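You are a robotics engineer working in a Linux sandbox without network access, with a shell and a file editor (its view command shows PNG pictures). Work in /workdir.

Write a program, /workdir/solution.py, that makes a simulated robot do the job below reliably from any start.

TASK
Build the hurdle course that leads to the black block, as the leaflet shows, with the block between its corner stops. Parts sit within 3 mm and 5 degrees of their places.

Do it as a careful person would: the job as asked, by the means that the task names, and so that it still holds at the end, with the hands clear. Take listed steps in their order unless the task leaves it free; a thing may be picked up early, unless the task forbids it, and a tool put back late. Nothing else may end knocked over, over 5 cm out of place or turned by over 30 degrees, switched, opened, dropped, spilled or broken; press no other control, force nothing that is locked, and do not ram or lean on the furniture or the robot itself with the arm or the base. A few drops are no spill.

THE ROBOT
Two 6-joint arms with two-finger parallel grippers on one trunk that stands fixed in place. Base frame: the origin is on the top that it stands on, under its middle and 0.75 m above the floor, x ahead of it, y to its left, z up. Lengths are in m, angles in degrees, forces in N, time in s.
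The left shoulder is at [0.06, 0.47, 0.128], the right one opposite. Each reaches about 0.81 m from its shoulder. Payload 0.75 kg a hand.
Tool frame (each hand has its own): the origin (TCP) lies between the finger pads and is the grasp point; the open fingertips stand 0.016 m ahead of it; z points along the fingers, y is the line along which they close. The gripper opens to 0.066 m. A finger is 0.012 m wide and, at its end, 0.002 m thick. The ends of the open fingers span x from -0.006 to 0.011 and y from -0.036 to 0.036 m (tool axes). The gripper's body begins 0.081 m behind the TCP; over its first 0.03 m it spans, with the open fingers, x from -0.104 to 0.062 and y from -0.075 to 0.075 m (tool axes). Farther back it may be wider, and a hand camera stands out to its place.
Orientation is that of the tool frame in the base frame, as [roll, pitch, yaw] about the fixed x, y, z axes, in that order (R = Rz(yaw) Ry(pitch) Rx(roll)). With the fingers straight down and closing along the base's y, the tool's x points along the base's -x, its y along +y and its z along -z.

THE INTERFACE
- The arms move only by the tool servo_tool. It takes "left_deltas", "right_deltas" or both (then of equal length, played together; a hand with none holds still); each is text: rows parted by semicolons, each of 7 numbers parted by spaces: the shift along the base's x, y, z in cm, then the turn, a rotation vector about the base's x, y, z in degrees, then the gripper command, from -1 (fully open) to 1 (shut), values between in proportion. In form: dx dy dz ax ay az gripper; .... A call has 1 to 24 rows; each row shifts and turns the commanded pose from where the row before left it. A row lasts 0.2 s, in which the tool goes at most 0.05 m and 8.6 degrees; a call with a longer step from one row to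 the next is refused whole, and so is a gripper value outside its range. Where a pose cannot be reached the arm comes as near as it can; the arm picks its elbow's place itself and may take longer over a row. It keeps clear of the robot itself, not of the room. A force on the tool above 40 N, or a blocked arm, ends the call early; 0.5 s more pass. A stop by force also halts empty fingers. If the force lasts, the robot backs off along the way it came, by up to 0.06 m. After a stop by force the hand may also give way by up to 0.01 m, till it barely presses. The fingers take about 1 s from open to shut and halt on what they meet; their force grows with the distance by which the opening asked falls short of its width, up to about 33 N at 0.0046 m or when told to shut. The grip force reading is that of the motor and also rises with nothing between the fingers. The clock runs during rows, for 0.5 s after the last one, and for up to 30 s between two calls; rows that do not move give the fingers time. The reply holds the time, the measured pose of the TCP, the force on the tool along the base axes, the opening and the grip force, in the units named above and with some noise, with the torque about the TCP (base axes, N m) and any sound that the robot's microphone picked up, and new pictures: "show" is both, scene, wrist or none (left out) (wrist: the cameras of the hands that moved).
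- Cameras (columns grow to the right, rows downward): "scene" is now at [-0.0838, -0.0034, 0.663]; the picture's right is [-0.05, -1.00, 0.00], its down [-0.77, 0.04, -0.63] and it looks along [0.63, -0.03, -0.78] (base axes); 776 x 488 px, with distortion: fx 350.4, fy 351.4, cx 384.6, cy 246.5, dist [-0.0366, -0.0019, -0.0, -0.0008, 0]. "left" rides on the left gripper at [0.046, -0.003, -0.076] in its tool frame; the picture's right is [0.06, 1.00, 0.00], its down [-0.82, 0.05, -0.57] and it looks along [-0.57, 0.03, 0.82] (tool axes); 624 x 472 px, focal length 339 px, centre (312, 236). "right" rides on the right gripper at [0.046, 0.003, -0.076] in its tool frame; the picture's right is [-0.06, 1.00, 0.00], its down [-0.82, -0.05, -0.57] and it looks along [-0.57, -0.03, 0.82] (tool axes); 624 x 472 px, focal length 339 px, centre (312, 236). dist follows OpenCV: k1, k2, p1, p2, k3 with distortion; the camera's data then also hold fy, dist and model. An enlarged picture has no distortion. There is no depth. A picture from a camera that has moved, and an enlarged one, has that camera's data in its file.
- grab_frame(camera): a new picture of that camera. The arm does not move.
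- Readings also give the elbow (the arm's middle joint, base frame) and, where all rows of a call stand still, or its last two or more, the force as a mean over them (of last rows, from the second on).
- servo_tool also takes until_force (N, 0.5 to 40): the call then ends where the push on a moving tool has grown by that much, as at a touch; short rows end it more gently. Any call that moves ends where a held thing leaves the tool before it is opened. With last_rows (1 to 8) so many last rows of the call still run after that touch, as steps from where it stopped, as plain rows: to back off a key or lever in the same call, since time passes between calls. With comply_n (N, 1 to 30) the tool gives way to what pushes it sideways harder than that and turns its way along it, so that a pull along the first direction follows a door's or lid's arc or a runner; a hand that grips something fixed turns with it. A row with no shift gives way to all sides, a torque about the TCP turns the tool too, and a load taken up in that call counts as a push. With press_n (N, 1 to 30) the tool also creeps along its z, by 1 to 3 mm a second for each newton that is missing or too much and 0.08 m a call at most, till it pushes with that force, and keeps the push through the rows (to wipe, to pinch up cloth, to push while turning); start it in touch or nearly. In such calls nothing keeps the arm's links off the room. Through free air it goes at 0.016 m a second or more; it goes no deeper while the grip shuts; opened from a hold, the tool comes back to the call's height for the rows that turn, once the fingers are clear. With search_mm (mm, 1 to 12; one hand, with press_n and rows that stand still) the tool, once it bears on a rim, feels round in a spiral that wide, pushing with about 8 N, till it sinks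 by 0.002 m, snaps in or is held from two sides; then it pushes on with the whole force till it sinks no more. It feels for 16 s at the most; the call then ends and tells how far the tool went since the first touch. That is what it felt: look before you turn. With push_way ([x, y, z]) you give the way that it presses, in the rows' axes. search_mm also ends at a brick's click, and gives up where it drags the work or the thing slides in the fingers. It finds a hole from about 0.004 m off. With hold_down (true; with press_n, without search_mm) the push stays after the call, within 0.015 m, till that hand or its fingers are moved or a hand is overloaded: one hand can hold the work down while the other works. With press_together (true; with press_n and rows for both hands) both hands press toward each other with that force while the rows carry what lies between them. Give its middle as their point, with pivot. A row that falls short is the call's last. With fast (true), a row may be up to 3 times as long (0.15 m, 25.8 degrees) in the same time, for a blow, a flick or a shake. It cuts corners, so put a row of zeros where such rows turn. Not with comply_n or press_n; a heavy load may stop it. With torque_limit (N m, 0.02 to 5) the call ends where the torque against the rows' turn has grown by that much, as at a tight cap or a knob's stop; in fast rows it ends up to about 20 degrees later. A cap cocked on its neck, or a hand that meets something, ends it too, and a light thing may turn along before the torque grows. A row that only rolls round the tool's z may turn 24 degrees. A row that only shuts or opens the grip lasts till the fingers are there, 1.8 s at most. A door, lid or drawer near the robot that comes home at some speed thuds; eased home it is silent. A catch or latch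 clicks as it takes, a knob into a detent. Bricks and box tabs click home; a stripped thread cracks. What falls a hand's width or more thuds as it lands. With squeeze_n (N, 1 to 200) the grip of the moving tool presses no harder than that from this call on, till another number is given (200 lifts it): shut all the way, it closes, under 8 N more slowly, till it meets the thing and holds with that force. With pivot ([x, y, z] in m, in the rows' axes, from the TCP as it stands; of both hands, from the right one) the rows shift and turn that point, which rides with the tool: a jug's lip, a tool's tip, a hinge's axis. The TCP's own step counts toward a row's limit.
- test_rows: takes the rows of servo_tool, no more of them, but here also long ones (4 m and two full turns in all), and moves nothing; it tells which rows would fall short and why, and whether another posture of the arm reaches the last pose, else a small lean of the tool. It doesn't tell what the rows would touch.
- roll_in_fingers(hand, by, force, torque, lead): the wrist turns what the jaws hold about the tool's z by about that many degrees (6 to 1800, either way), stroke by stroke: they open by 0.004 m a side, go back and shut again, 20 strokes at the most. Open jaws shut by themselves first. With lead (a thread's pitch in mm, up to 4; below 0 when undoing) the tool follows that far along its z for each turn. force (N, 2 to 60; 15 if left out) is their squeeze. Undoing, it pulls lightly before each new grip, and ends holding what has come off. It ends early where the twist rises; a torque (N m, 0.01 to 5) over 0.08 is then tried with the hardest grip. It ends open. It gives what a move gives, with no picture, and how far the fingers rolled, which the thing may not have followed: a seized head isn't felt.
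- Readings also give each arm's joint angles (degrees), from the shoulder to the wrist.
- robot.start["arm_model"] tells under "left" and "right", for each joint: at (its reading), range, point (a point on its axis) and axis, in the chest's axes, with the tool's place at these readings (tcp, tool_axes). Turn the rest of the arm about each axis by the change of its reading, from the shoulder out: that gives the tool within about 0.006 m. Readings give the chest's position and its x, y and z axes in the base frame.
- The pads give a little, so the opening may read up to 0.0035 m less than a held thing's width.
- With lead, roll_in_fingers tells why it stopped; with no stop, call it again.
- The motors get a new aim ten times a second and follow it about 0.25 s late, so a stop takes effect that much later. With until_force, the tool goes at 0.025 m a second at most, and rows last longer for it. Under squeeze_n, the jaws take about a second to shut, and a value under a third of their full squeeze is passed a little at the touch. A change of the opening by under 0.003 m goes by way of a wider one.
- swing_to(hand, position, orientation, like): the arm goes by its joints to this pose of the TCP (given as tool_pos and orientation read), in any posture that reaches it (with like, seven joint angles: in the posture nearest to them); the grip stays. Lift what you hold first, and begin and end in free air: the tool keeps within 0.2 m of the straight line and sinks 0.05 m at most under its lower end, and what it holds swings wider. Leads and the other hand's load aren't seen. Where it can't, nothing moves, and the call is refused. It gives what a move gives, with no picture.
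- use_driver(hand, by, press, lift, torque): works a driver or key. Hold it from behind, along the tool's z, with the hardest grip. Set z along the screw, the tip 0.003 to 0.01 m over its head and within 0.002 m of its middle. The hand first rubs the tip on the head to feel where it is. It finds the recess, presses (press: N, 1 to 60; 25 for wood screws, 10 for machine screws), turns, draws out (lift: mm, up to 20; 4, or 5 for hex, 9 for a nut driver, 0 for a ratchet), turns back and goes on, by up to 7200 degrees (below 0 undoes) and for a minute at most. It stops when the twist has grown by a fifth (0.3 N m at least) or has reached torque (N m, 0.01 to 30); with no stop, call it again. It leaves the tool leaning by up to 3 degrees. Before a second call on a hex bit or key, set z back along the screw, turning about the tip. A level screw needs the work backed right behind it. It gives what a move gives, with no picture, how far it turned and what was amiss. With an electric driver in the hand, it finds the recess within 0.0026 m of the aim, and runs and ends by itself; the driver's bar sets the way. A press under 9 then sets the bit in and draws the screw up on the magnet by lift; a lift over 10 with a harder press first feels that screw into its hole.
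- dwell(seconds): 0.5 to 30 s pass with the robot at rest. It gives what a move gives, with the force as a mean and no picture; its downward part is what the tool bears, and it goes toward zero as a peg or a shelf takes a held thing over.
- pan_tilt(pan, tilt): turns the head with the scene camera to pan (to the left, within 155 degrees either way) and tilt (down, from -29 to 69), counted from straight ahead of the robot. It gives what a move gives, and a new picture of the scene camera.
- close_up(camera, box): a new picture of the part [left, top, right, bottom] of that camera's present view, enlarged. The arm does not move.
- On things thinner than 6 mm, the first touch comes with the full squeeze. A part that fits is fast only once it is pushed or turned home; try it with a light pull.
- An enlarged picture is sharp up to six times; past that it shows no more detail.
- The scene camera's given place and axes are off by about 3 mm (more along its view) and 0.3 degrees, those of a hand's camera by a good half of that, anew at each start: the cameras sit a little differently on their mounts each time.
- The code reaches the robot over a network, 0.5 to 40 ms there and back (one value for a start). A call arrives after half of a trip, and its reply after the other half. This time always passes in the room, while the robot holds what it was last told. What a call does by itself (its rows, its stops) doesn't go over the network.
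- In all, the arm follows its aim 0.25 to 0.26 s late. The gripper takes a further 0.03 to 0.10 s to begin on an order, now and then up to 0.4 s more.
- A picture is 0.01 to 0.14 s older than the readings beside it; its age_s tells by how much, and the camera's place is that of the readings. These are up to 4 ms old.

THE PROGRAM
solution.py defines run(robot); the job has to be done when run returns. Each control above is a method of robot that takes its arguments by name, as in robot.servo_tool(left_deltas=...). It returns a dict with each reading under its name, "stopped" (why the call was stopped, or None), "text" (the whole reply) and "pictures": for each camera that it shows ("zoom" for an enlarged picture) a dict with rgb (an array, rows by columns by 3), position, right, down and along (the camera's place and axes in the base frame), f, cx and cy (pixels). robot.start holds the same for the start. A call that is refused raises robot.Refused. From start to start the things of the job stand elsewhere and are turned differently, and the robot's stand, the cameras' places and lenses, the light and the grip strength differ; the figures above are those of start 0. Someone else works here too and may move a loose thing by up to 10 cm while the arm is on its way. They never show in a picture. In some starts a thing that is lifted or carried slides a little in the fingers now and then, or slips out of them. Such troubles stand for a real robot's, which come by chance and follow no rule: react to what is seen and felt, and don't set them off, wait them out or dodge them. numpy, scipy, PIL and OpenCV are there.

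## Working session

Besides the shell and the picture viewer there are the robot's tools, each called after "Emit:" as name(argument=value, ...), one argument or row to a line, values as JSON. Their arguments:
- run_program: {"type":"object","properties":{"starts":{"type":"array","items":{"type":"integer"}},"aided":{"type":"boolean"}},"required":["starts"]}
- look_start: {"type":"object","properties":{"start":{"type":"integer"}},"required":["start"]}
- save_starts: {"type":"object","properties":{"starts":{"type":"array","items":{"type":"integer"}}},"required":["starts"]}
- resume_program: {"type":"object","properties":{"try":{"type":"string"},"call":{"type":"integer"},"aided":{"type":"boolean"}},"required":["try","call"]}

Start 0 reads:
t: 0.0
left_tool_pos: [0.2762, 0.2227, 0.3194]
left_orientation: [179.5, -0.3, -180.0]
left_wrist_force: [-1.0, 0.0, -0.4]
left_torque: [-0.01, -0.01, 0.04]
left_gripper_width: 0.066
left_gripper_force: 0.0
left_joint angles: [48.9, -3.0, 0.0, 75.9, 0.0, 107.7, 48.8]
left_elbow: [0.089, 0.4371, 0.4311]
right_tool_pos: [0.3854, -0.6327, 0.2019]
right_orientation: [179.2, -1.8, 179.9]
right_wrist_force: [0.3, -0.6, -0.2]
right_torque: [-0.03, 0.0, 0.01]
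right_gripper_width: 0.066
right_gripper_force: 0.2
right_joint angles: [-26.5, 2.3, 0.0, 92.2, -0.1, 87.5, -26.4]
right_elbow: [0.1241, -0.502, 0.4251]
chest position: [-0.0, 0.0001, 0.128]
chest axes: [[1.0, -0.0002, 0.0], [0.0002, 1.0, 0.0], [0.0, 0.0, 1.0]]
head pan, tilt: [-2.6, 50.8]
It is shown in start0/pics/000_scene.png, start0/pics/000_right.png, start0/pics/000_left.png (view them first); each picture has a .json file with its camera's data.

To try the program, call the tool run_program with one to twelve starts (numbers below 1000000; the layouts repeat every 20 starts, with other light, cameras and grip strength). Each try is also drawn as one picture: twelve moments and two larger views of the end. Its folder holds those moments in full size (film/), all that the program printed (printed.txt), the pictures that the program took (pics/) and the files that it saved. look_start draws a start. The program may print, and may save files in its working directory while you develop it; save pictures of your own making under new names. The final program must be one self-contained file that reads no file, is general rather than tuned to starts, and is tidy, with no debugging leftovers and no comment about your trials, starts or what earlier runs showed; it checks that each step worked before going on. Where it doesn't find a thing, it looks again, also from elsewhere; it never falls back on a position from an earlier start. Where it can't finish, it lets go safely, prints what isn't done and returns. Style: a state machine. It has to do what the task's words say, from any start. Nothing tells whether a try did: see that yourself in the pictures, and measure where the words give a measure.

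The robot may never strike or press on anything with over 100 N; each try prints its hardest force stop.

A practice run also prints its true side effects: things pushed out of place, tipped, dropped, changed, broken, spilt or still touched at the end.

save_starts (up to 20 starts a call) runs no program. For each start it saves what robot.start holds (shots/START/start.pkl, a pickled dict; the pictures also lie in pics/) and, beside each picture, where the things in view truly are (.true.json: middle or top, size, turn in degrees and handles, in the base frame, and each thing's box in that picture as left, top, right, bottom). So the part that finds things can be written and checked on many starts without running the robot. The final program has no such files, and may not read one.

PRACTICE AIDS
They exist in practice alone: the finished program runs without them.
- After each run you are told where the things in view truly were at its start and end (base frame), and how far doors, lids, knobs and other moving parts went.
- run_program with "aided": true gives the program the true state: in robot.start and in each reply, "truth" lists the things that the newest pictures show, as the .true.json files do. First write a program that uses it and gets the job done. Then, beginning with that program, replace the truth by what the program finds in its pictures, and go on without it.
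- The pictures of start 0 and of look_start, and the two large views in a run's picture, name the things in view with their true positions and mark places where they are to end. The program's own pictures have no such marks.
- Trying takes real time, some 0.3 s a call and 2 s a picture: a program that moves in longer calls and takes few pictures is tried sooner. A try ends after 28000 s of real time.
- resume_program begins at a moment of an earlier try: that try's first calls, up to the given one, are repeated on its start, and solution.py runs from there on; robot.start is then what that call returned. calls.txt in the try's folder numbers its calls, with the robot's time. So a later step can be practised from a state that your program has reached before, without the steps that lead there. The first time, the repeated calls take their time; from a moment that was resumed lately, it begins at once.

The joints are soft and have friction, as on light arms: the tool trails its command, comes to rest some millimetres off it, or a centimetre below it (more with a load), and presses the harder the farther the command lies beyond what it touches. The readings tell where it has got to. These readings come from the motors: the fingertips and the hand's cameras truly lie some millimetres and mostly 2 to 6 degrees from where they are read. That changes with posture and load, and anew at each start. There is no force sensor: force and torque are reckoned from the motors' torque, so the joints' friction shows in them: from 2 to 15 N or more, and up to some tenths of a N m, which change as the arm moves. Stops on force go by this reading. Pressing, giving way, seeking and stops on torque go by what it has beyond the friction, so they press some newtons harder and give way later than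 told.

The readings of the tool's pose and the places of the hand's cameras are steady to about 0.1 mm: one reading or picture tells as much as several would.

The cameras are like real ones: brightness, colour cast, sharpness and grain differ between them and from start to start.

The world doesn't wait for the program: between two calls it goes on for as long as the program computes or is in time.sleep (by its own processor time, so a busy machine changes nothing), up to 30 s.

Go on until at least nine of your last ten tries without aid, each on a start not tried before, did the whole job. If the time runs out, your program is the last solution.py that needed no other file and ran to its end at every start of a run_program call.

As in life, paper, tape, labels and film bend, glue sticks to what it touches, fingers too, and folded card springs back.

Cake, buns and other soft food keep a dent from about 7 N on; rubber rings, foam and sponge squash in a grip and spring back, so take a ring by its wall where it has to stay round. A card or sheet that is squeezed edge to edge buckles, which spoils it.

```bash
cd /workdir; ls -laR . | head -50; cat start0/pics/*.json; nproc; free -g; python3 -V
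```

```text
.:
total 16
drwxr-xr-x  4 agent agent 4096 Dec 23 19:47 .
drwxr-xr-x 22 root  root  4096 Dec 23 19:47 ..
drwxr-xr-x  2 agent agent 4096 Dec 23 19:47 pics
drwxr-xr-x  3 agent agent 4096 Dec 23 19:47 start0

./pics:
total 8
drwxr-xr-x 2 agent agent 4096 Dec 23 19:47 .
drwxr-xr-x 4 agent agent 4096 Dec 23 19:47 ..

./start0:
total 12
drwxr-xr-x 3 agent agent 4096 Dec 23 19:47 .
drwxr-xr-x 4 agent agent 4096 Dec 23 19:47 ..
drwxr-xr-x 2 agent agent 4096 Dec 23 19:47 pics

./start0/pics:
total 1392
drwxr-xr-x 2 agent agent   4096 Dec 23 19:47 .
drwxr-xr-x 3 agent agent   4096 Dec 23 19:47 ..
-rw-r--r-- 1 agent agent    195 Jan  1  1970 000_left.json
-rw-r--r-- 1 agent agent 457219 Jan  1  1970 000_left.png
-rw-r--r-- 1 agent agent    197 Jan  1  1970 000_right.json
-rw-r--r-- 1 agent agent 425596 Jan  1  1970 000_right.png
-rw-r--r-- 1 agent agent    277 Jan  1  1970 000_scene.json
-rw-r--r-- 1 agent agent 516644 Jan  1  1970 000_scene.png
{"position": [0.2299, 0.22, 0.3953], "right": [-0.0596, 0.9982, 0.0081], "down": [0.8208, 0.0444, 0.5695], "along": [0.5681, 0.0406, -0.822], "f": 339.3, "cx": 312.0, "cy": 236.0, "age_s": 0.096}{"position": [0.3421, -0.6303, 0.28], "right": [0.0621, 0.998, 0.0125], "down": [0.8353, -0.0588, 0.5467], "along": [0.5463, -0.0235, -0.8372], "f": 339.3, "cx": 312.0, "cy": 236.0, "age_s": 0.091}{"position": [-0.0838, -0.0034, 0.663], "right": [-0.0457, -0.999, 0.0], "down": [-0.7744, 0.0355, -0.6317], "along": [0.6311, -0.0289, -0.7752], "f": 350.4, "cx": 384.6, "cy": 246.5, "fy": 351.4, "dist": [-0.0366, -0.0019, -0.0, -0.0008, 0], "model": "radial", "age_s": 0.098}2
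               total        used        free      shared  buff/cache   available
Mem:               3           0           3           0           0           3
Swap:              0           0           0
Python 3.13.15
```

View /workdir/start0/pics/000_scene.png

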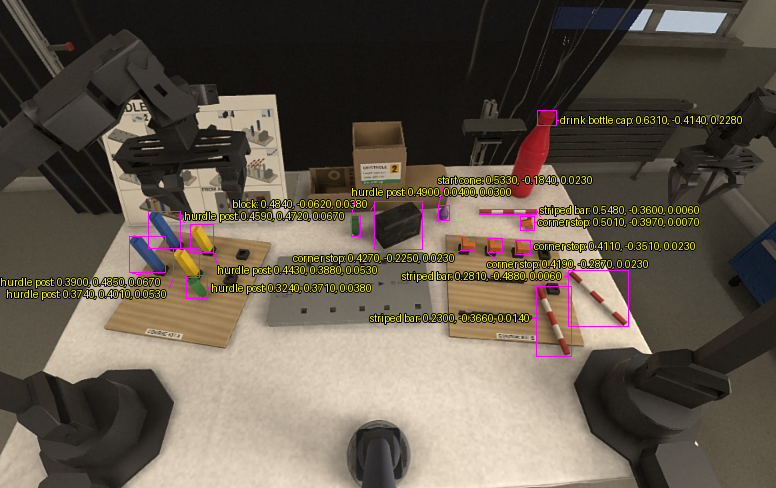

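View /workdir/start0/pics/000_right.png

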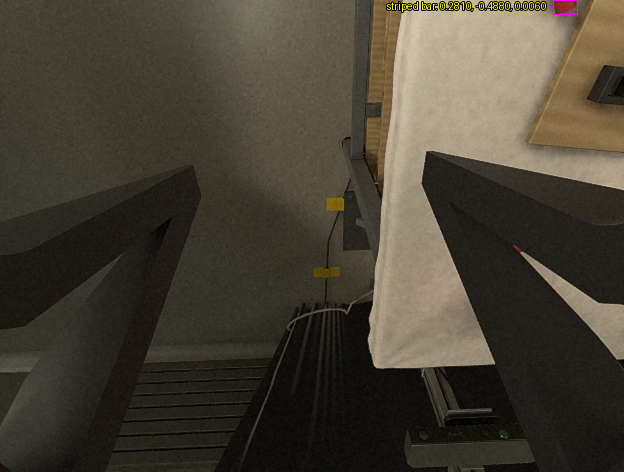

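View /workdir/start0/pics/000_left.png

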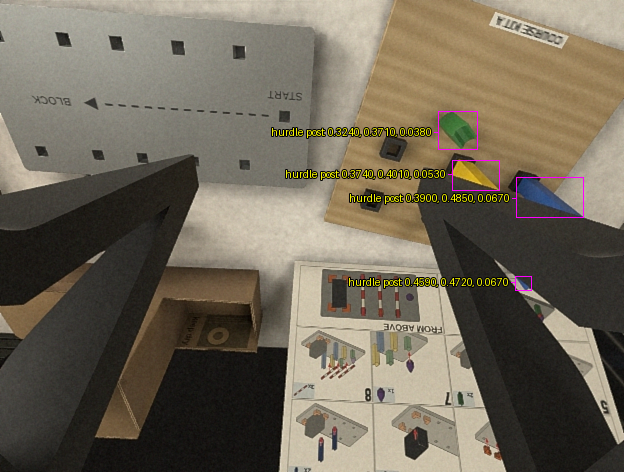

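Emit:
save_starts(
  starts=[0,1,2,3,4,5,6,7,8,9,10,11,12,13,14,15,16,17,18,19],
)

```text
shots/0: start.pkl, pics/000_scene.true.json, pics/000_right.true.json, pics/000_left.true.json
shots/1: start.pkl, pics/000_scene.true.json, pics/000_right.true.json, pics/000_left.true.json
shots/2: start.pkl, pics/000_scene.true.json, pics/000_right.true.json, pics/000_left.true.json
shots/3: start.pkl, pics/000_scene.true.json, pics/000_right.true.json, pics/000_left.true.json
shots/4: start.pkl, pics/000_scene.true.json, pics/000_right.true.json, pics/000_left.true.json
shots/5: start.pkl, pics/000_scene.true.json, pics/000_right.true.json, pics/000_left.true.json
shots/6: start.pkl, pics/000_scene.true.json, pics/000_right.true.json, pics/000_left.true.json
shots/7: start.pkl, pics/000_scene.true.json, pics/000_right.true.json, pics/000_left.true.json
shots/8: start.pkl, pics/000_scene.true.json, pics/000_right.true.json, pics/000_left.true.json
shots/9: start.pkl, pics/000_scene.true.json, pics/000_right.true.json, pics/000_left.true.json
shots/10: start.pkl, pics/000_scene.true.json, pics/000_right.true.json, pics/000_left.true.json
shots/11: start.pkl, pics/000_scene.true.json, pics/000_right.true.json, pics/000_left.true.json
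shots/12: start.pkl, pics/000_scene.true.json, pics/000_right.true.json, pics/000_left.true.json
shots/13: start.pkl, pics/000_scene.true.json, pics/000_right.true.json, pics/000_left.true.json
shots/14: start.pkl, pics/000_scene.true.json, pics/000_right.true.json, pics/000_left.true.json
shots/15: start.pkl, pics/000_scene.true.json, pics/000_right.true.json, pics/000_left.true.json
shots/16: start.pkl, pics/000_scene.true.json, pics/000_right.true.json, pics/000_left.true.json
shots/17: start.pkl, pics/000_scene.true.json, pics/000_right.true.json, pics/000_left.true.json
shots/18: start.pkl, pics/000_scene.true.json, pics/000_right.true.json, pics/000_left.true.json
shots/19: start.pkl, pics/000_scene.true.json, pics/000_right.true.json, pics/000_left.true.json
```

Emit:
look_start(
  start=1,
)

```text
t: 0.0
left_tool_pos: [0.3228, 0.1459, 0.2154]
left_orientation: [179.4, -0.5, 179.9]
left_wrist_force: [0.2, -0.6, -0.4]
left_torque: [0.01, -0.02, 0.0]
left_gripper_width: 0.0661
left_gripper_force: 0.2
left_joint angles: [51.0, 11.9, 0.0, 77.0, 0.0, 91.9, 50.8]
left_elbow: [0.1361, 0.3772, 0.4089]
right_tool_pos: [0.3418, -0.0936, 0.2151]
right_orientation: [-179.4, -0.4, 180.0]
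right_wrist_force: [0.4, 0.3, 0.1]
right_torque: [-0.03, 0.04, 0.01]
right_gripper_width: 0.0661
right_gripper_force: 0.1
right_joint angles: [53.2, 23.7, 0.0, 59.4, 0.0, 97.6, 53.1]
right_elbow: [0.165, -0.3301, 0.3789]
chest position: [0.0001, -0.0001, 0.1279]
chest axes: [[1.0, -0.0002, 0.0], [0.0002, 1.0, 0.0], [0.0, 0.0, 1.0]]
head pan, tilt: [-3.8, 59.5]
pictures: runs/002_start1/pics/000_scene.png, runs/002_start1/pics/000_right.png, runs/002_start1/pics/000_left.png
```

```bash
cd /workdir; ls -R shots/0 runs; cat shots/0/pics/000_scene.true.json; python3 -c "
import pickle
d=pickle.load(open('shots/0/start.pkl','rb'))
for k,v in d.items():
    if k=='pictures':
        for c,p in v.items(): print(c,{a:(b if a!='rgb' else b.shape) for a,b in p.items()})
    else: print(k,repr(v))
"; pip list 2>/dev/null
```

```text
runs:
002_start1

runs/002_start1:
pics

runs/002_start1/pics:
000_left.json
000_left.png
000_right.json
000_right.png
000_scene.json
000_scene.png

shots/0:
pics
start.pkl

shots/0/pics:
000_left.json
000_left.png
000_left.true.json
000_right.json
000_right.png
000_right.true.json
000_scene.json
000_scene.png
000_scene.true.json
{"time_s": 0.0, "things": [{"name": "corner stop", "centre": [0.427, -0.225, 0.023], "size": [0.028, 0.028, 0.027], "yaw": -97.0, "tilt": 0, "foot_top_z": [0.009, 0.036], "box": [461, 237, 475, 250]}, {"name": "corner stop", "centre": [0.419, -0.287, 0.023], "size": [0.028, 0.028, 0.027], "yaw": -97.0, "tilt": 0, "foot_top_z": [0.009, 0.036], "box": [487, 238, 502, 252]}, {"name": "corner stop", "centre": [0.411, -0.351, 0.023], "size": [0.028, 0.028, 0.027], "yaw": -97.0, "tilt": 0, "foot_top_z": [0.009, 0.036], "box": [515, 240, 530, 254]}, {"name": "corner stop", "centre": [0.501, -0.397, 0.007], "size": [0.028, 0.028, 0.027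], "yaw": -27.0, "tilt": 40, "foot_top_z": [-0.016, 0.03], "box": [520, 216, 534, 230]}, {"name": "block", "centre": [0.484, -0.062, 0.038], "size": [0.051, 0.104, 0.076], "yaw": -154.0, "tilt": 0, "foot_top_z": [0.0, 0.076], "box": [374, 201, 422, 249]}, {"name": "hurdle post", "centre": [0.459, 0.472, 0.067], "size": [0.018, 0.018, 0.115], "yaw": -101.0, "tilt": 0, "foot_top_z": [0.009, 0.124], "box": [148, 211, 180, 248]}, {"name": "hurdle post", "centre": [0.39, 0.485, 0.067], "size": [0.018, 0.018, 0.115], "yaw": -101.0, "tilt": 0, "foot_top_z": [0.009, 0.124], "box": [129, 236, 165, 272]}, {"name": "striped bar", "centre": [0.23, -0.366, 0.014], "size": [0.012, 0.15, 0.012], "yaw": 93.0, "tilt": 9, "foot_top_z": [0.007, 0.021], "box": [536, 286, 571, 356]}, {"name": "hurdle post", "centre": [0.443, 0.388, 0.053], "size": [0.018, 0.018, 0.087], "yaw": -101.0, "tilt": 0, "foot_top_z": [0.009, 0.096], "box": [190, 224, 213, 252]}, {"name": "hurdle post", "centre": [0.374, 0.401, 0.053], "size": [0.018, 0.018, 0.087], "yaw": -101.0, "tilt": 0, "foot_top_z": [0.009, 0.096], "box": [173, 248, 199, 277]}, {"name": "striped bar", "centre": [0.281, -0.488, 0.006], "size": [0.012, 0.15, 0.012], "yaw": 117.0, "tilt": 171, "foot_top_z": [-0.001, 0.013], "box": [568, 270, 628, 326]}, {"name": "hurdle post", "centre": [0.49, 0.04, 0.03], "size": [0.018, 0.018, 0.059], "yaw": 174.0, "tilt": 0, "foot_top_z": [0.0, 0.059], "box": [351, 215, 360, 236]}, {"name": "hurdle post", "centre": [0.324, 0.371, 0.038], "size": [0.018, 0.018, 0.059], "yaw": 137.0, "tilt": 0, "foot_top_z": [0.008, 0.067], "box": [186, 275, 207, 298]}, {"name": "striped bar", "centre": [0.548, -0.36, 0.006], "size": [0.012, 0.15, 0.012], "yaw": -2.0, "tilt": 0, "foot_top_z": [0.0, 0.012], "box": [479, 209, 536,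 214]}, {"name": "start cone", "centre": [0.533, -0.184, 0.023], "size": [0.026, 0.026, 0.046], "yaw": -164.0, "tilt": 0, "foot_top_z": [0.0, 0.046], "box": [438, 205, 449, 220]}, {"name": "drink bottle cap", "centre": [0.631, -0.414, 0.228], "size": [0.034, 0.034, 0.02], "yaw": -65.0, "tilt": 0, "foot_top_z": [0.218, 0.238], "box": [537, 110, 556, 125]}]}stopped None
text 't: 0.0\nleft_tool_pos: [0.2762, 0.2227, 0.3194]\nleft_orientation: [179.5, -0.3, -180.0]\nleft_wrist_force: [-1.0, 0.0, -0.4]\nleft_torque: [-0.01, -0.01, 0.04]\nleft_gripper_width: 0.066\nleft_gripper_force: 0.0\nleft_joint angles: [48.9, -3.0, 0.0, 75.9, 0.0, 107.7, 48.8]\nleft_elbow: [0.089, 0.4371, 0.4311]\nright_tool_pos: [0.3854, -0.6327, 0.2019]\nright_orientation: [179.2, -1.8, 179.9]\nright_wrist_force: [0.3, -0.6, -0.2]\nright_torque: [-0.03, 0.0, 0.01]\nright_gripper_width: 0.066\nright_gripper_force: 0.2\nright_joint angles: [-26.5, 2.3, 0.0, 92.2, -0.1, 87.5, -26.4]\nright_elbow: [0.1241, -0.502, 0.4251]\nchest position: [-0.0, 0.0001, 0.128]\nchest axes: [[1.0, -0.0002, 0.0], [0.0002, 1.0, 0.0], [0.0, 0.0, 1.0]]\nhead pan, tilt: [-2.6, 50.8]'
t 0.0
left_tool_pos [0.2762, 0.2227, 0.3194]
left_orientation [179.5, -0.3, -180.0]
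left_wrist_force [-1.0, 0.0, -0.4]
left_torque [-0.01, -0.01, 0.04]
left_gripper_width 0.066
left_gripper_force 0.0
left_joint angles [48.9, -3.0, 0.0, 75.9, 0.0, 107.7, 48.8]
left_elbow [0.089, 0.4371, 0.4311]
right_tool_pos [0.3854, -0.6327, 0.2019]
right_orientation [179.2, -1.8, 179.9]
right_wrist_force [0.3, -0.6, -0.2]
right_torque [-0.03, 0.0, 0.01]
right_gripper_width 0.066
right_gripper_force 0.2
right_joint angles [-26.5, 2.3, 0.0, 92.2, -0.1, 87.5, -26.4]
right_elbow [0.1241, -0.502, 0.4251]
chest position [-0.0, 0.0001, 0.128]
chest axes [[1.0, -0.0002, 0.0], [0.0002, 1.0, 0.0], [0.0, 0.0, 1.0]]
head pan, tilt [-2.6, 50.8]
scene {'position': array([-0.0838, -0.0034,  0.663 ]), 'right': array([-0.0457, -0.999 ,  0.    ]), 'down': array([-0.7744,  0.0355, -0.6317]), 'along': array([ 0.6311, -0.0289, -0.7752]), 'f': 350.4, 'cx': 384.6, 'cy': 246.5, 'fy': 351.4, 'dist': array([-0.0366, -0.0019, -0.    , -0.0008,  0.    ]), 'model': 'radial', 'age_s': 0.098, 'rgb': (488, 776, 3)}
right {'position': array([ 0.3421, -0.6303,  0.28  ]), 'right': array([0.0621, 0.998 , 0.0125]), 'down': array([ 0.8353, -0.0588,  0.5467]), 'along': array([ 0.5463, -0.0235, -0.8372]), 'f': 339.3, 'cx': 312.0, 'cy': 236.0, 'age_s': 0.091, 'rgb': (472, 624, 3)}
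left {'position': array([0.2299, 0.22  , 0.3953]), 'right': array([-0.0596,  0.9982,  0.0081]), 'down': array([0.8208, 0.0444, 0.5695]), 'along': array([ 0.5681,  0.0406, -0.822 ]), 'f': 339.3, 'cx': 312.0, 'cy': 236.0, 'age_s': 0.096, 'rgb': (472, 624, 3)}
arm_model {'left': {'at': [48.86, -3.01, 0.0, 75.88, -0.01, 107.74, 48.79], 'range': [[-175.0, 175.0], [-104.0, 70.0], [0.0, 0.0], [2.0, 178.0], [-175.0, 175.0], [-105.0, 126.0], [-175.0, 175.0]], 'point': [[0.06, 0.47, -0.048], [0.06, 0.47, 0.0], [0.06, 0.47, 0.0], [0.0887, 0.4371, 0.3028], [0.2145, 0.2932, 0.3617], [0.2774, 0.2212, 0.3911], [0.2766, 0.222, 0.2864]], 'axis': [[0.0, 0.0, -1.0], [0.7531, 0.6579, 0.0], [0.0, 0.0, 0.0], [0.7531, 0.6579, 0.0], [-0.6287, 0.7196, -0.2946], [0.753, 0.658, 0.0001], [0.0069, -0.008, 0.9999]], 'slides': [False, False, False, False, False, False, False], 'tcp': [0.2761, 0.2228, 0.1914], 'tool_axes': [[-1.0, 0.0003, 0.0061], [0.0004, 1.0, 0.008], [-0.0061, 0.008, -0.9999]]}, 'right': {'at': [-26.48, 2.35, 0.0, 92.22, -0.08, 87.49, -26.42], 'range': [[-175.0, 175.0], [-104.0, 70.0], [0.0, 0.0], [2.0, 178.0], [-175.0, 175.0], [-105.0, 126.0], [-175.0, 175.0]], 'point': [[0.06, -0.47, -0.048], [0.06, -0.47, 0.0], [0.06, -0.47, 0.0], [0.1243, -0.502, 0.2973], [0.3027, -0.5909, 0.2814], [0.3919, -0.6354, 0.2735], [0.3885, -0.6338, 0.1688]], 'axis': [[0.0, 0.0, 1.0], [0.4459, 0.8951, 0.0], [0.0, 0.0, 0.0], [0.4459, 0.8951, 0.0], [0.8923, -0.4445, -0.0796], [0.4458, 0.8951, -0.0014], [-0.0328, 0.0148, -0.9994]], 'slides': [False, False, False, False, False, False, False], 'tcp': [0.3855, -0.6324, 0.0739], 'tool_axes': [[-0.9995, 0.0016, 0.032], [0.0021, 0.9999, 0.0147], [-0.032, 0.0148, -0.9994]]}}
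```

View /workdir/runs/002_start1/pics/000_scene.png

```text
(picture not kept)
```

```bash
cd /workdir; mkdir -p w; cat > w/sheet.py <<'E'
import pickle,numpy as np,cv2,json
for k in range(0,20,4):
    ims=[]
    for s in range(k,k+4):
        d=pickle.load(open(f'shots/{s}/start.pkl','rb'))
        im=d['pictures']['scene']['rgb'][:,:,::-1].copy()
        cv2.putText(im,str(s),(10,30),0,1,(0,255,255),2)
        ims.append(im)
    cv2.imwrite(f'w/sheet{k}.png',np.vstack([np.hstack(ims[:2]),np.hstack(ims[2:])]))
for s in range(20):
    T={}
    for c in ['scene','left','right']:
        for t in json.load(open(f'shots/{s}/pics/000_{c}.true.json'))['things']:
            T[(t['name'],tuple(t['centre']))]=t
    print('---',s)
    for k in sorted(T):
        t=T[k]
        if 'hurdle' in t['name'] and t['size'][2]>0.08 and t['foot_top_z'][0]==0.009 and s>3: continue
        if 'corner' in t['name'] and t['foot_top_z'][0]==0.009 and s>3: continue
        print(t['name'],t['centre'],t['size'] if ('post' in t['name'] or s<1 or 'plate' in t['name']) else '',t['yaw'],t['tilt'],t['foot_top_z'][0])
E
python3 w/sheet.py
```

```text
--- 0
block [0.484, -0.062, 0.038] [0.051, 0.104, 0.076] -154.0 0 0.0
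corner stop [0.411, -0.351, 0.023] [0.028, 0.028, 0.027] -97.0 0 0.009
corner stop [0.419, -0.287, 0.023] [0.028, 0.028, 0.027] -97.0 0 0.009
corner stop [0.427, -0.225, 0.023] [0.028, 0.028, 0.027] -97.0 0 0.009
corner stop [0.501, -0.397, 0.007] [0.028, 0.028, 0.027] -27.0 40 -0.016
drink bottle cap [0.631, -0.414, 0.228] [0.034, 0.034, 0.02] -65.0 0 0.218
hurdle post [0.324, 0.371, 0.038] [0.018, 0.018, 0.059] 137.0 0 0.008
hurdle post [0.374, 0.401, 0.053] [0.018, 0.018, 0.087] -101.0 0 0.009
hurdle post [0.39, 0.485, 0.067] [0.018, 0.018, 0.115] -101.0 0 0.009
hurdle post [0.443, 0.388, 0.053] [0.018, 0.018, 0.087] -101.0 0 0.009
hurdle post [0.459, 0.472, 0.067] [0.018, 0.018, 0.115] -101.0 0 0.009
hurdle post [0.49, 0.04, 0.03] [0.018, 0.018, 0.059] 174.0 0 0.0
start cone [0.533, -0.184, 0.023] [0.026, 0.026, 0.046] -164.0 0 0.0
striped bar [0.23, -0.366, 0.014] [0.012, 0.15, 0.012] 93.0 9 0.007
striped bar [0.281, -0.488, 0.006] [0.012, 0.15, 0.012] 117.0 171 -0.001
striped bar [0.548, -0.36, 0.006] [0.012, 0.15, 0.012] -2.0 0 0.0
--- 1
block [0.445, -0.007, 0.038]  -93.0 0 0.0
corner stop [0.416, -0.294, 0.023]  -88.0 0 0.009
corner stop [0.418, -0.358, 0.023]  -88.0 0 0.009
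corner stop [0.421, -0.421, 0.023]  -88.0 0 0.009
corner stop [0.431, -0.142, 0.007]  -21.0 40 -0.016
course plate [0.28, 0.0, 0.009] [0.34, 0.17, 0.018] -90.0 0 0.0
hurdle post [0.192, 0.266, 0.038] [0.018, 0.018, 0.059] 171.0 0 0.008
hurdle post [0.327, 0.342, 0.053] [0.018, 0.018, 0.087] -101.0 0 0.009
hurdle post [0.343, 0.426, 0.067] [0.018, 0.018, 0.115] -101.0 0 0.009
hurdle post [0.395, 0.329, 0.053] [0.018, 0.018, 0.087] -101.0 0 0.009
hurdle post [0.412, 0.412, 0.067] [0.018, 0.018, 0.115] -101.0 0 0.009
hurdle post [0.445, -0.097, 0.03] [0.018, 0.018, 0.059] -26.0 0 0.0
start cone [0.261, -0.471, 0.023]  -28.0 0 0.0
striped bar [0.192, -0.225, 0.014]  -170.0 9 0.007
striped bar [0.279, -0.338, 0.014]  -5.0 9 0.007
striped bar [0.447, -0.517, 0.006]  -60.0 0 0.0
--- 2
block [0.494, 0.046, 0.038]  -89.0 0 0.0
corner stop [0.468, -0.32, 0.023]  -90.0 0 0.009
corner stop [0.468, -0.256, 0.023]  -90.0 0 0.009
corner stop [0.468, -0.193, 0.023]  -90.0 0 0.009
course parts board [0.375, 0.38, 0.01]  -90.0 0 0.0
course plate [0.33, 0.05, 0.009] [0.34, 0.17, 0.018] -90.0 0 0.0
hurdle post [0.39, 0.38, 0.053] [0.018, 0.018, 0.087] -90.0 0 0.009
hurdle post [0.39, 0.465, 0.067] [0.018, 0.018, 0.115] -90.0 0 0.009
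hurdle post [0.426, 0.529, 0.03] [0.018, 0.018, 0.059] -20.0 0 0.0
hurdle post [0.46, 0.38, 0.053] [0.018, 0.018, 0.087] -90.0 0 0.009
hurdle post [0.46, 0.465, 0.067] [0.018, 0.018, 0.115] -90.0 0 0.009
hurdle post [0.49, 0.293, 0.038] [0.018, 0.018, 0.059] -69.0 0 0.008
start cone [0.57, -0.305, 0.023]  -145.0 0 0.0
striped bar [0.266, -0.132, 0.006]  -91.0 0 0.0
striped bar [0.273, -0.369, 0.014]  99.0 9 0.007
striped bar [0.533, -0.421, 0.006]  174.0 0 0.0
--- 3
block [0.442, -0.002, 0.038]  131.0 0 0.0
cardboard obstacle [0.569, -0.02, 0.1]  -88.0 0 0.0
corner stop [0.414, -0.106, 0.007]  130.0 40 -0.016
corner stop [0.418, -0.32, 0.023]  -90.0 0 0.009
corner stop [0.418, -0.256, 0.023]  -90.0 0 0.009
course plate [0.28, 0.05, 0.009] [0.34, 0.17, 0.018] -90.0 0 0.0
hurdle post [0.206, 0.389, 0.038] [0.018, 0.018, 0.059] 164.0 0 0.008
hurdle post [0.267, 0.391, 0.038] [0.018, 0.018, 0.059] -155.0 0 0.008
hurdle post [0.323, 0.479, 0.067] [0.018, 0.018, 0.115] -89.0 0 0.009
hurdle post [0.324, 0.394, 0.053] [0.018, 0.018, 0.087] -89.0 0 0.009
hurdle post [0.393, 0.48, 0.067] [0.018, 0.018, 0.115] -89.0 0 0.009
hurdle post [0.394, 0.395, 0.053] [0.018, 0.018, 0.087] -89.0 0 0.009
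start cone [0.277, -0.22, 0.031]  77.0 0 0.008
striped bar [0.306, -0.351, 0.014]  -77.0 9 0.007
striped bar [0.372, -0.149, 0.014]  179.0 9 0.007
striped bar [0.52, -0.252, 0.01]  67.0 11 -0.001
--- 4
block [0.441, -0.062, 0.038]  -76.0 0 0.0
course plate [0.28, 0.0, 0.009] [0.34, 0.17, 0.018] -90.0 0 0.0
hurdle post [0.287, 0.395, 0.038] [0.018, 0.018, 0.059] -158.0 0 0.008
hurdle post [0.412, 0.069, 0.03] [0.018, 0.018, 0.059] 53.0 0 0.0
start cone [0.353, -0.464, 0.031]  133.0 0 0.008
striped bar [0.275, -0.255, 0.014]  -178.0 9 0.007
striped bar [0.284, -0.453, 0.014]  -164.0 9 0.007
striped bar [0.387, -0.172, 0.006]  -78.0 9 -0.001
--- 5
block [0.446, 0.12, 0.038]  -131.0 0 0.0
drink bottle cap [0.581, -0.414, 0.228]  -65.0 0 0.218
hurdle post [0.279, 0.316, 0.038] [0.018, 0.018, 0.059] 60.0 0 0.008
hurdle post [0.305, 0.594, 0.03] [0.018, 0.018, 0.059] -44.0 0 0.0
start cone [0.593, -0.266, 0.023]  176.0 0 0.0
striped bar [0.238, -0.357, 0.014]  -125.0 9 0.007
striped bar [0.389, -0.446, 0.012]  -169.0 10 -0.001
striped bar [0.491, -0.261, 0.006]  -2.0 7 -0.001
--- 6
block [0.436, -0.123, 0.038]  -163.0 0 0.0Traceback (most recent call last):
  File "/workdir/w/sheet.py", line 20, in <module>
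    print(t['name'],t['centre'],t['size'] if ('post' in t['name'] or s<1 or 'plate' in t['name']) else '',t['yaw'],t['tilt'],t['foot_top_z'][0])
                                                                                                          ~^^^^^^^
KeyError: 'yaw'
```

View /workdir/w/sheet0.png

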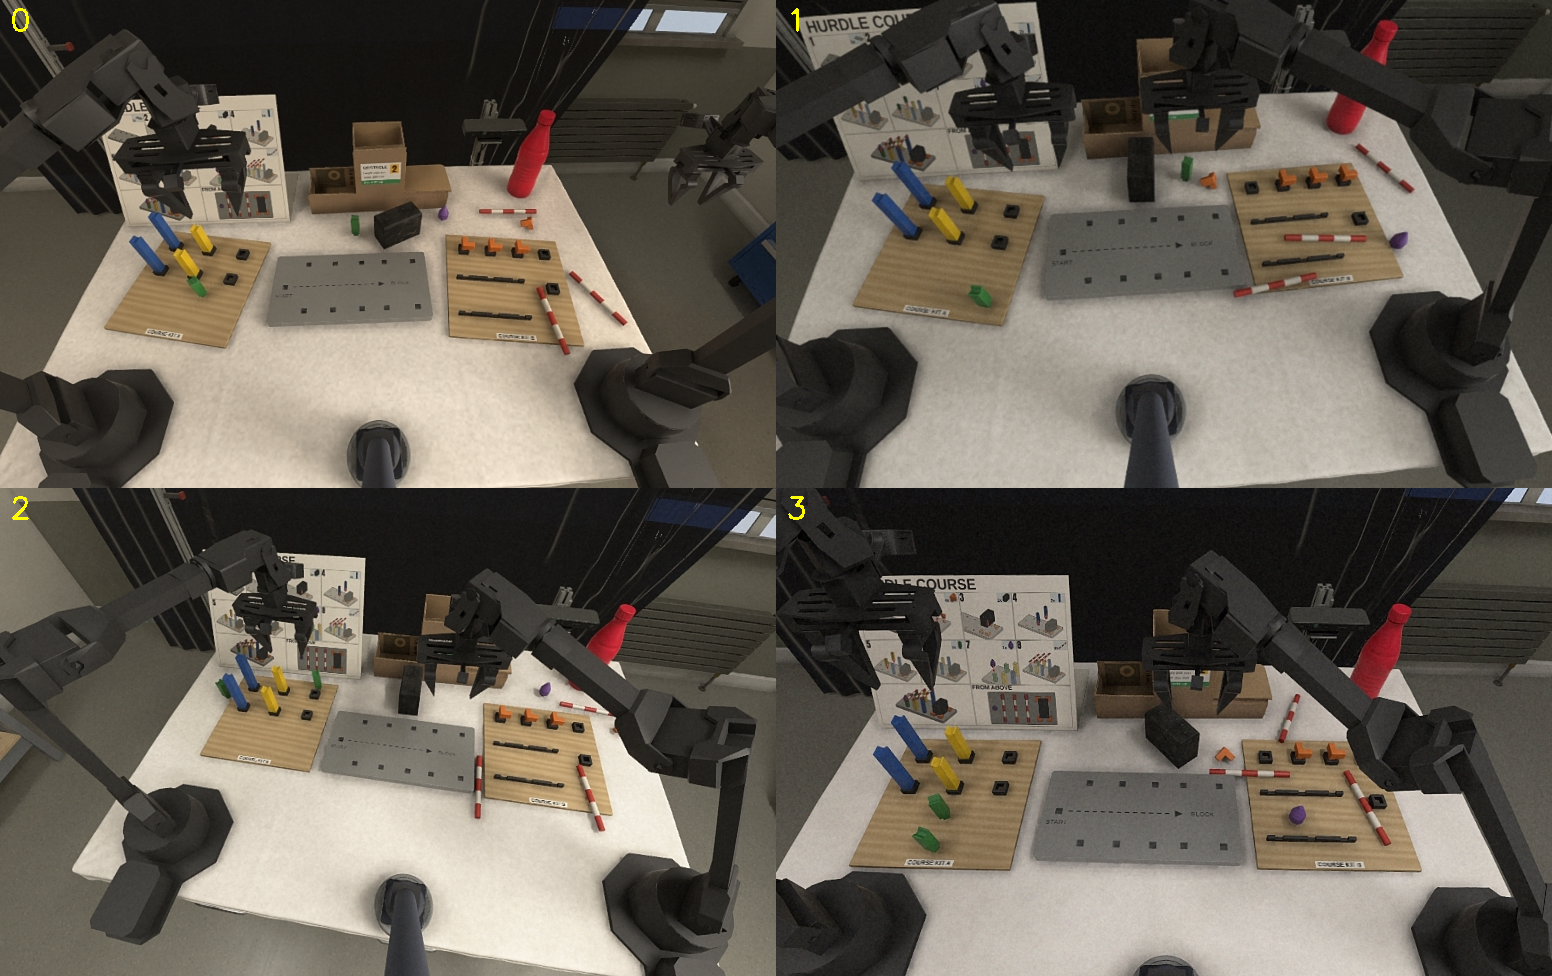

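View /workdir/w/sheet4.png

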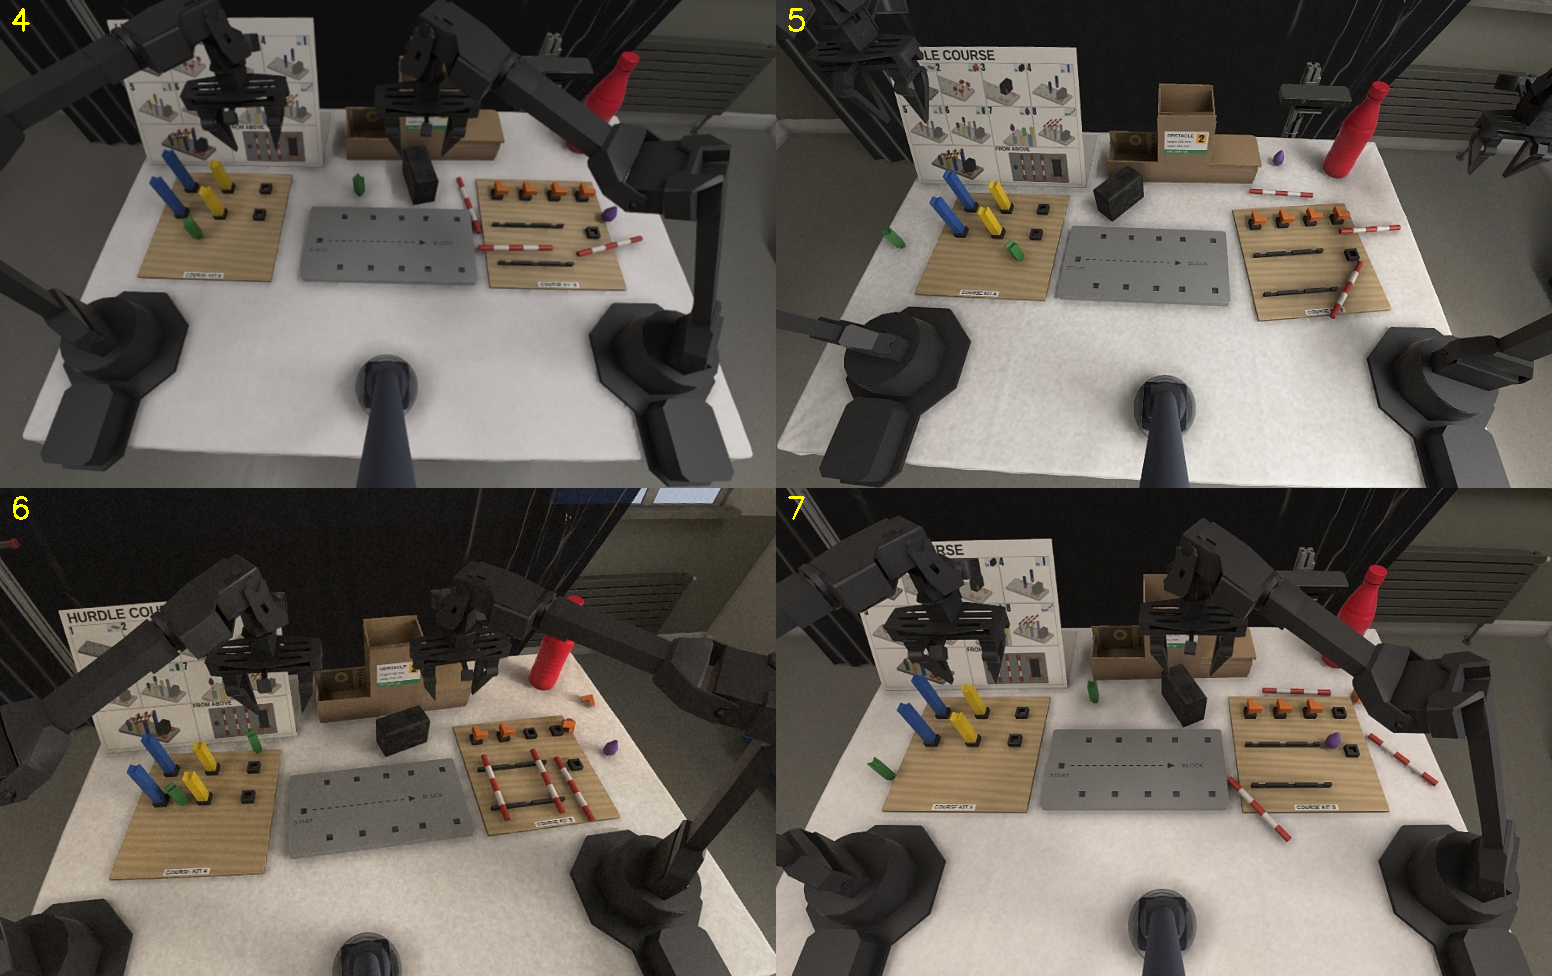

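```bash
cd /workdir; cat > w/lst.py <<'E'
import json
for s in range(20):
    T={}
    for c in ['scene','left','right']:
        for t in json.load(open(f'shots/{s}/pics/000_{c}.true.json'))['things']:
            T[(t['name'],tuple(t['centre']))]=t
    o=[]
    for k in sorted(T):
        t=T[k]
        if 'hurdle' in t['name'] and t['size'][2]>0.08 and t['foot_top_z'][0]==0.009: continue
        if 'corner' in t['name'] and t['foot_top_z'][0]==0.009 : continue
        if 'bottle' in t['name']: continue
        if s<6: continue
        o.append(f"{t['name'].split()[-1]} {[int(round(1000*x)) for x in t['centre']]} {t.get('yaw')} {t.get('tilt')}".replace(', ',','))
    print(s,'; '.join(o))
E
python3 w/lst.py
```

```text
0 
1 
2 
3 
4 
5 
6 block [436,-123,38] -163.0 0; flap [571,-243,64] None None; stop [420,-504,18] -15.0 32; stop [494,-598,7] 78.0 40; post [333,327,38] -132.0 0; post [443,190,38] 24.0 0; cone [342,-570,23] 100.0 0; bar [263,-446,14] 93.0 9; bar [285,-395,20] -90.0 5; bar [285,-285,20] -90.0 5
7 block [438,-44,38] 116.0 0; stop [459,-436,7] -89.0 40; plate [280,50,9] -90.0 0; post [262,527,30] -30.0 0; post [451,145,30] -90.0 0; cone [329,-336,31] -112.0 0; bar [195,-171,14] 128.0 9; bar [301,-476,6] 130.0 58; bar [476,-299,6] -2.0 0
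8 block [394,-7,38] -18.0 0; stop [413,-175,7] -79.0 40; post [167,320,38] 158.0 0; post [202,425,38] 121.0 0; cone [371,-599,23] -21.0 0; bar [202,-538,12] 15.0 11; bar [218,-255,14] -83.0 9; bar [442,-409,6] 169.0 0
9 block [485,40,38] 163.0 0; stop [456,-407,22] -165.0 3; stop [460,-447,18] 41.0 32; plate [330,0,9] -90.0 0; post [292,269,38] -35.0 0; post [526,-53,30] 52.0 0; cone [551,-424,13] 94.0 114; bar [282,-385,14] -119.0 9; bar [335,-290,20] -90.0 6; bar [414,-176,6] -80.0 7
10 block [431,69,38] 27.0 0; stop [376,-492,14] 101.0 180; stop [410,-117,7] 85.0 40; plate [280,0,9] -90.0 0; post [239,356,38] -22.0 0; post [460,458,30] -9.0 0; cone [482,-496,23] 105.0 0; bar [244,-197,14] 68.0 9; bar [285,-290,20] -90.0 5; bar [297,-512,6] -94.0 0
11 block [493,78,38] -94.0 0; stop [488,-484,7] 28.0 40; plate [330,50,9] -90.0 0; post [292,445,38] -60.0 0; post [506,215,30] 180.0 0; cone [244,-287,31] 85.0 0; bar [315,-440,12] -176.0 10; bar [331,-335,14] -88.0 9; bar [530,-306,6] -174.0 0
12 block [427,134,38] -171.0 0; post [182,362,38] 72.0 0; post [403,391,38] -11.0 0; cone [396,-84,23] -119.0 0; bar [247,-435,12] -7.0 10; bar [371,-405,14] 176.0 9; bar [488,-103,6] -167.0 47
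13 block [498,-92,38] -146.0 0; stop [464,-506,7] 107.0 40; plate [330,0,9] -90.0 0; post [253,319,38] 44.0 0; post [345,298,38] -140.0 0; cone [522,-506,23] -167.0 0; bar [240,-232,14] 134.0 59; bar [360,-311,14] 177.0 9; bar [362,-491,6] -100.0 63
14 block [441,-38,38] -92.0 0; stop [393,-401,18] 80.0 32; plate [280,50,9] -90.0 0; post [247,441,38] 152.0 0; post [431,39,30] -35.0 0; cone [480,-381,23] -35.0 0; bar [212,-254,14] -177.0 9; bar [231,-424,13] 36.0 7; bar [516,-285,6] 137.0 0
15 block [497,-33,38] -7.0 0; obstacle [619,-21,100] -89.0 0; plate [330,50,9] -90.0 0; post [333,499,38] -45.0 0; post [495,174,30] -94.0 0; cone [366,-349,31] -135.0 0; bar [326,-466,10] 151.0 11; bar [335,-185,20] -90.0 5; bar [352,-135,10] 99.0 14
16 block [441,62,38] 29.0 0; plate [280,0,9] -90.0 0; post [218,423,38] 106.0 0; post [250,324,38] 31.0 0; cone [349,-419,31] -15.0 0; bar [297,-180,6] 87.0 42; bar [316,-488,6] 84.0 0; bar [437,-145,10] 149.0 18
17 block [484,-41,38] -2.0 0; stop [538,-448,7] 162.0 40; board [383,373,10] -90.0 0; post [308,335,38] -20.0 0; post [435,285,38] -168.0 0; cone [307,-459,23] 97.0 0; bar [277,-374,14] -55.0 9; bar [299,-130,6] -87.0 45; bar [569,-261,10] -102.0 10
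18 block [490,14,38] -98.0 0; stop [468,-431,8] 1.0 38; plate [330,50,9] -90.0 0; post [495,185,30] 17.0 0; post [514,97,30] 8.0 0; cone [512,-126,13] -77.0 114; bar [303,-437,12] -14.0 11; bar [401,-437,12] 7.0 11; bar [521,-413,6] 2.0 0
19 block [487,-169,38] -50.0 0; stop [460,-512,15] 81.0 40; plate [330,-50,9] -90.0 0; post [301,273,38] -54.0 0; post [487,251,38] 25.0 0; cone [346,-526,31] 118.0 0; bar [322,-357,20] -99.0 5; bar [331,-302,20] -99.0 5; bar [542,-436,6] -177.0 0
```

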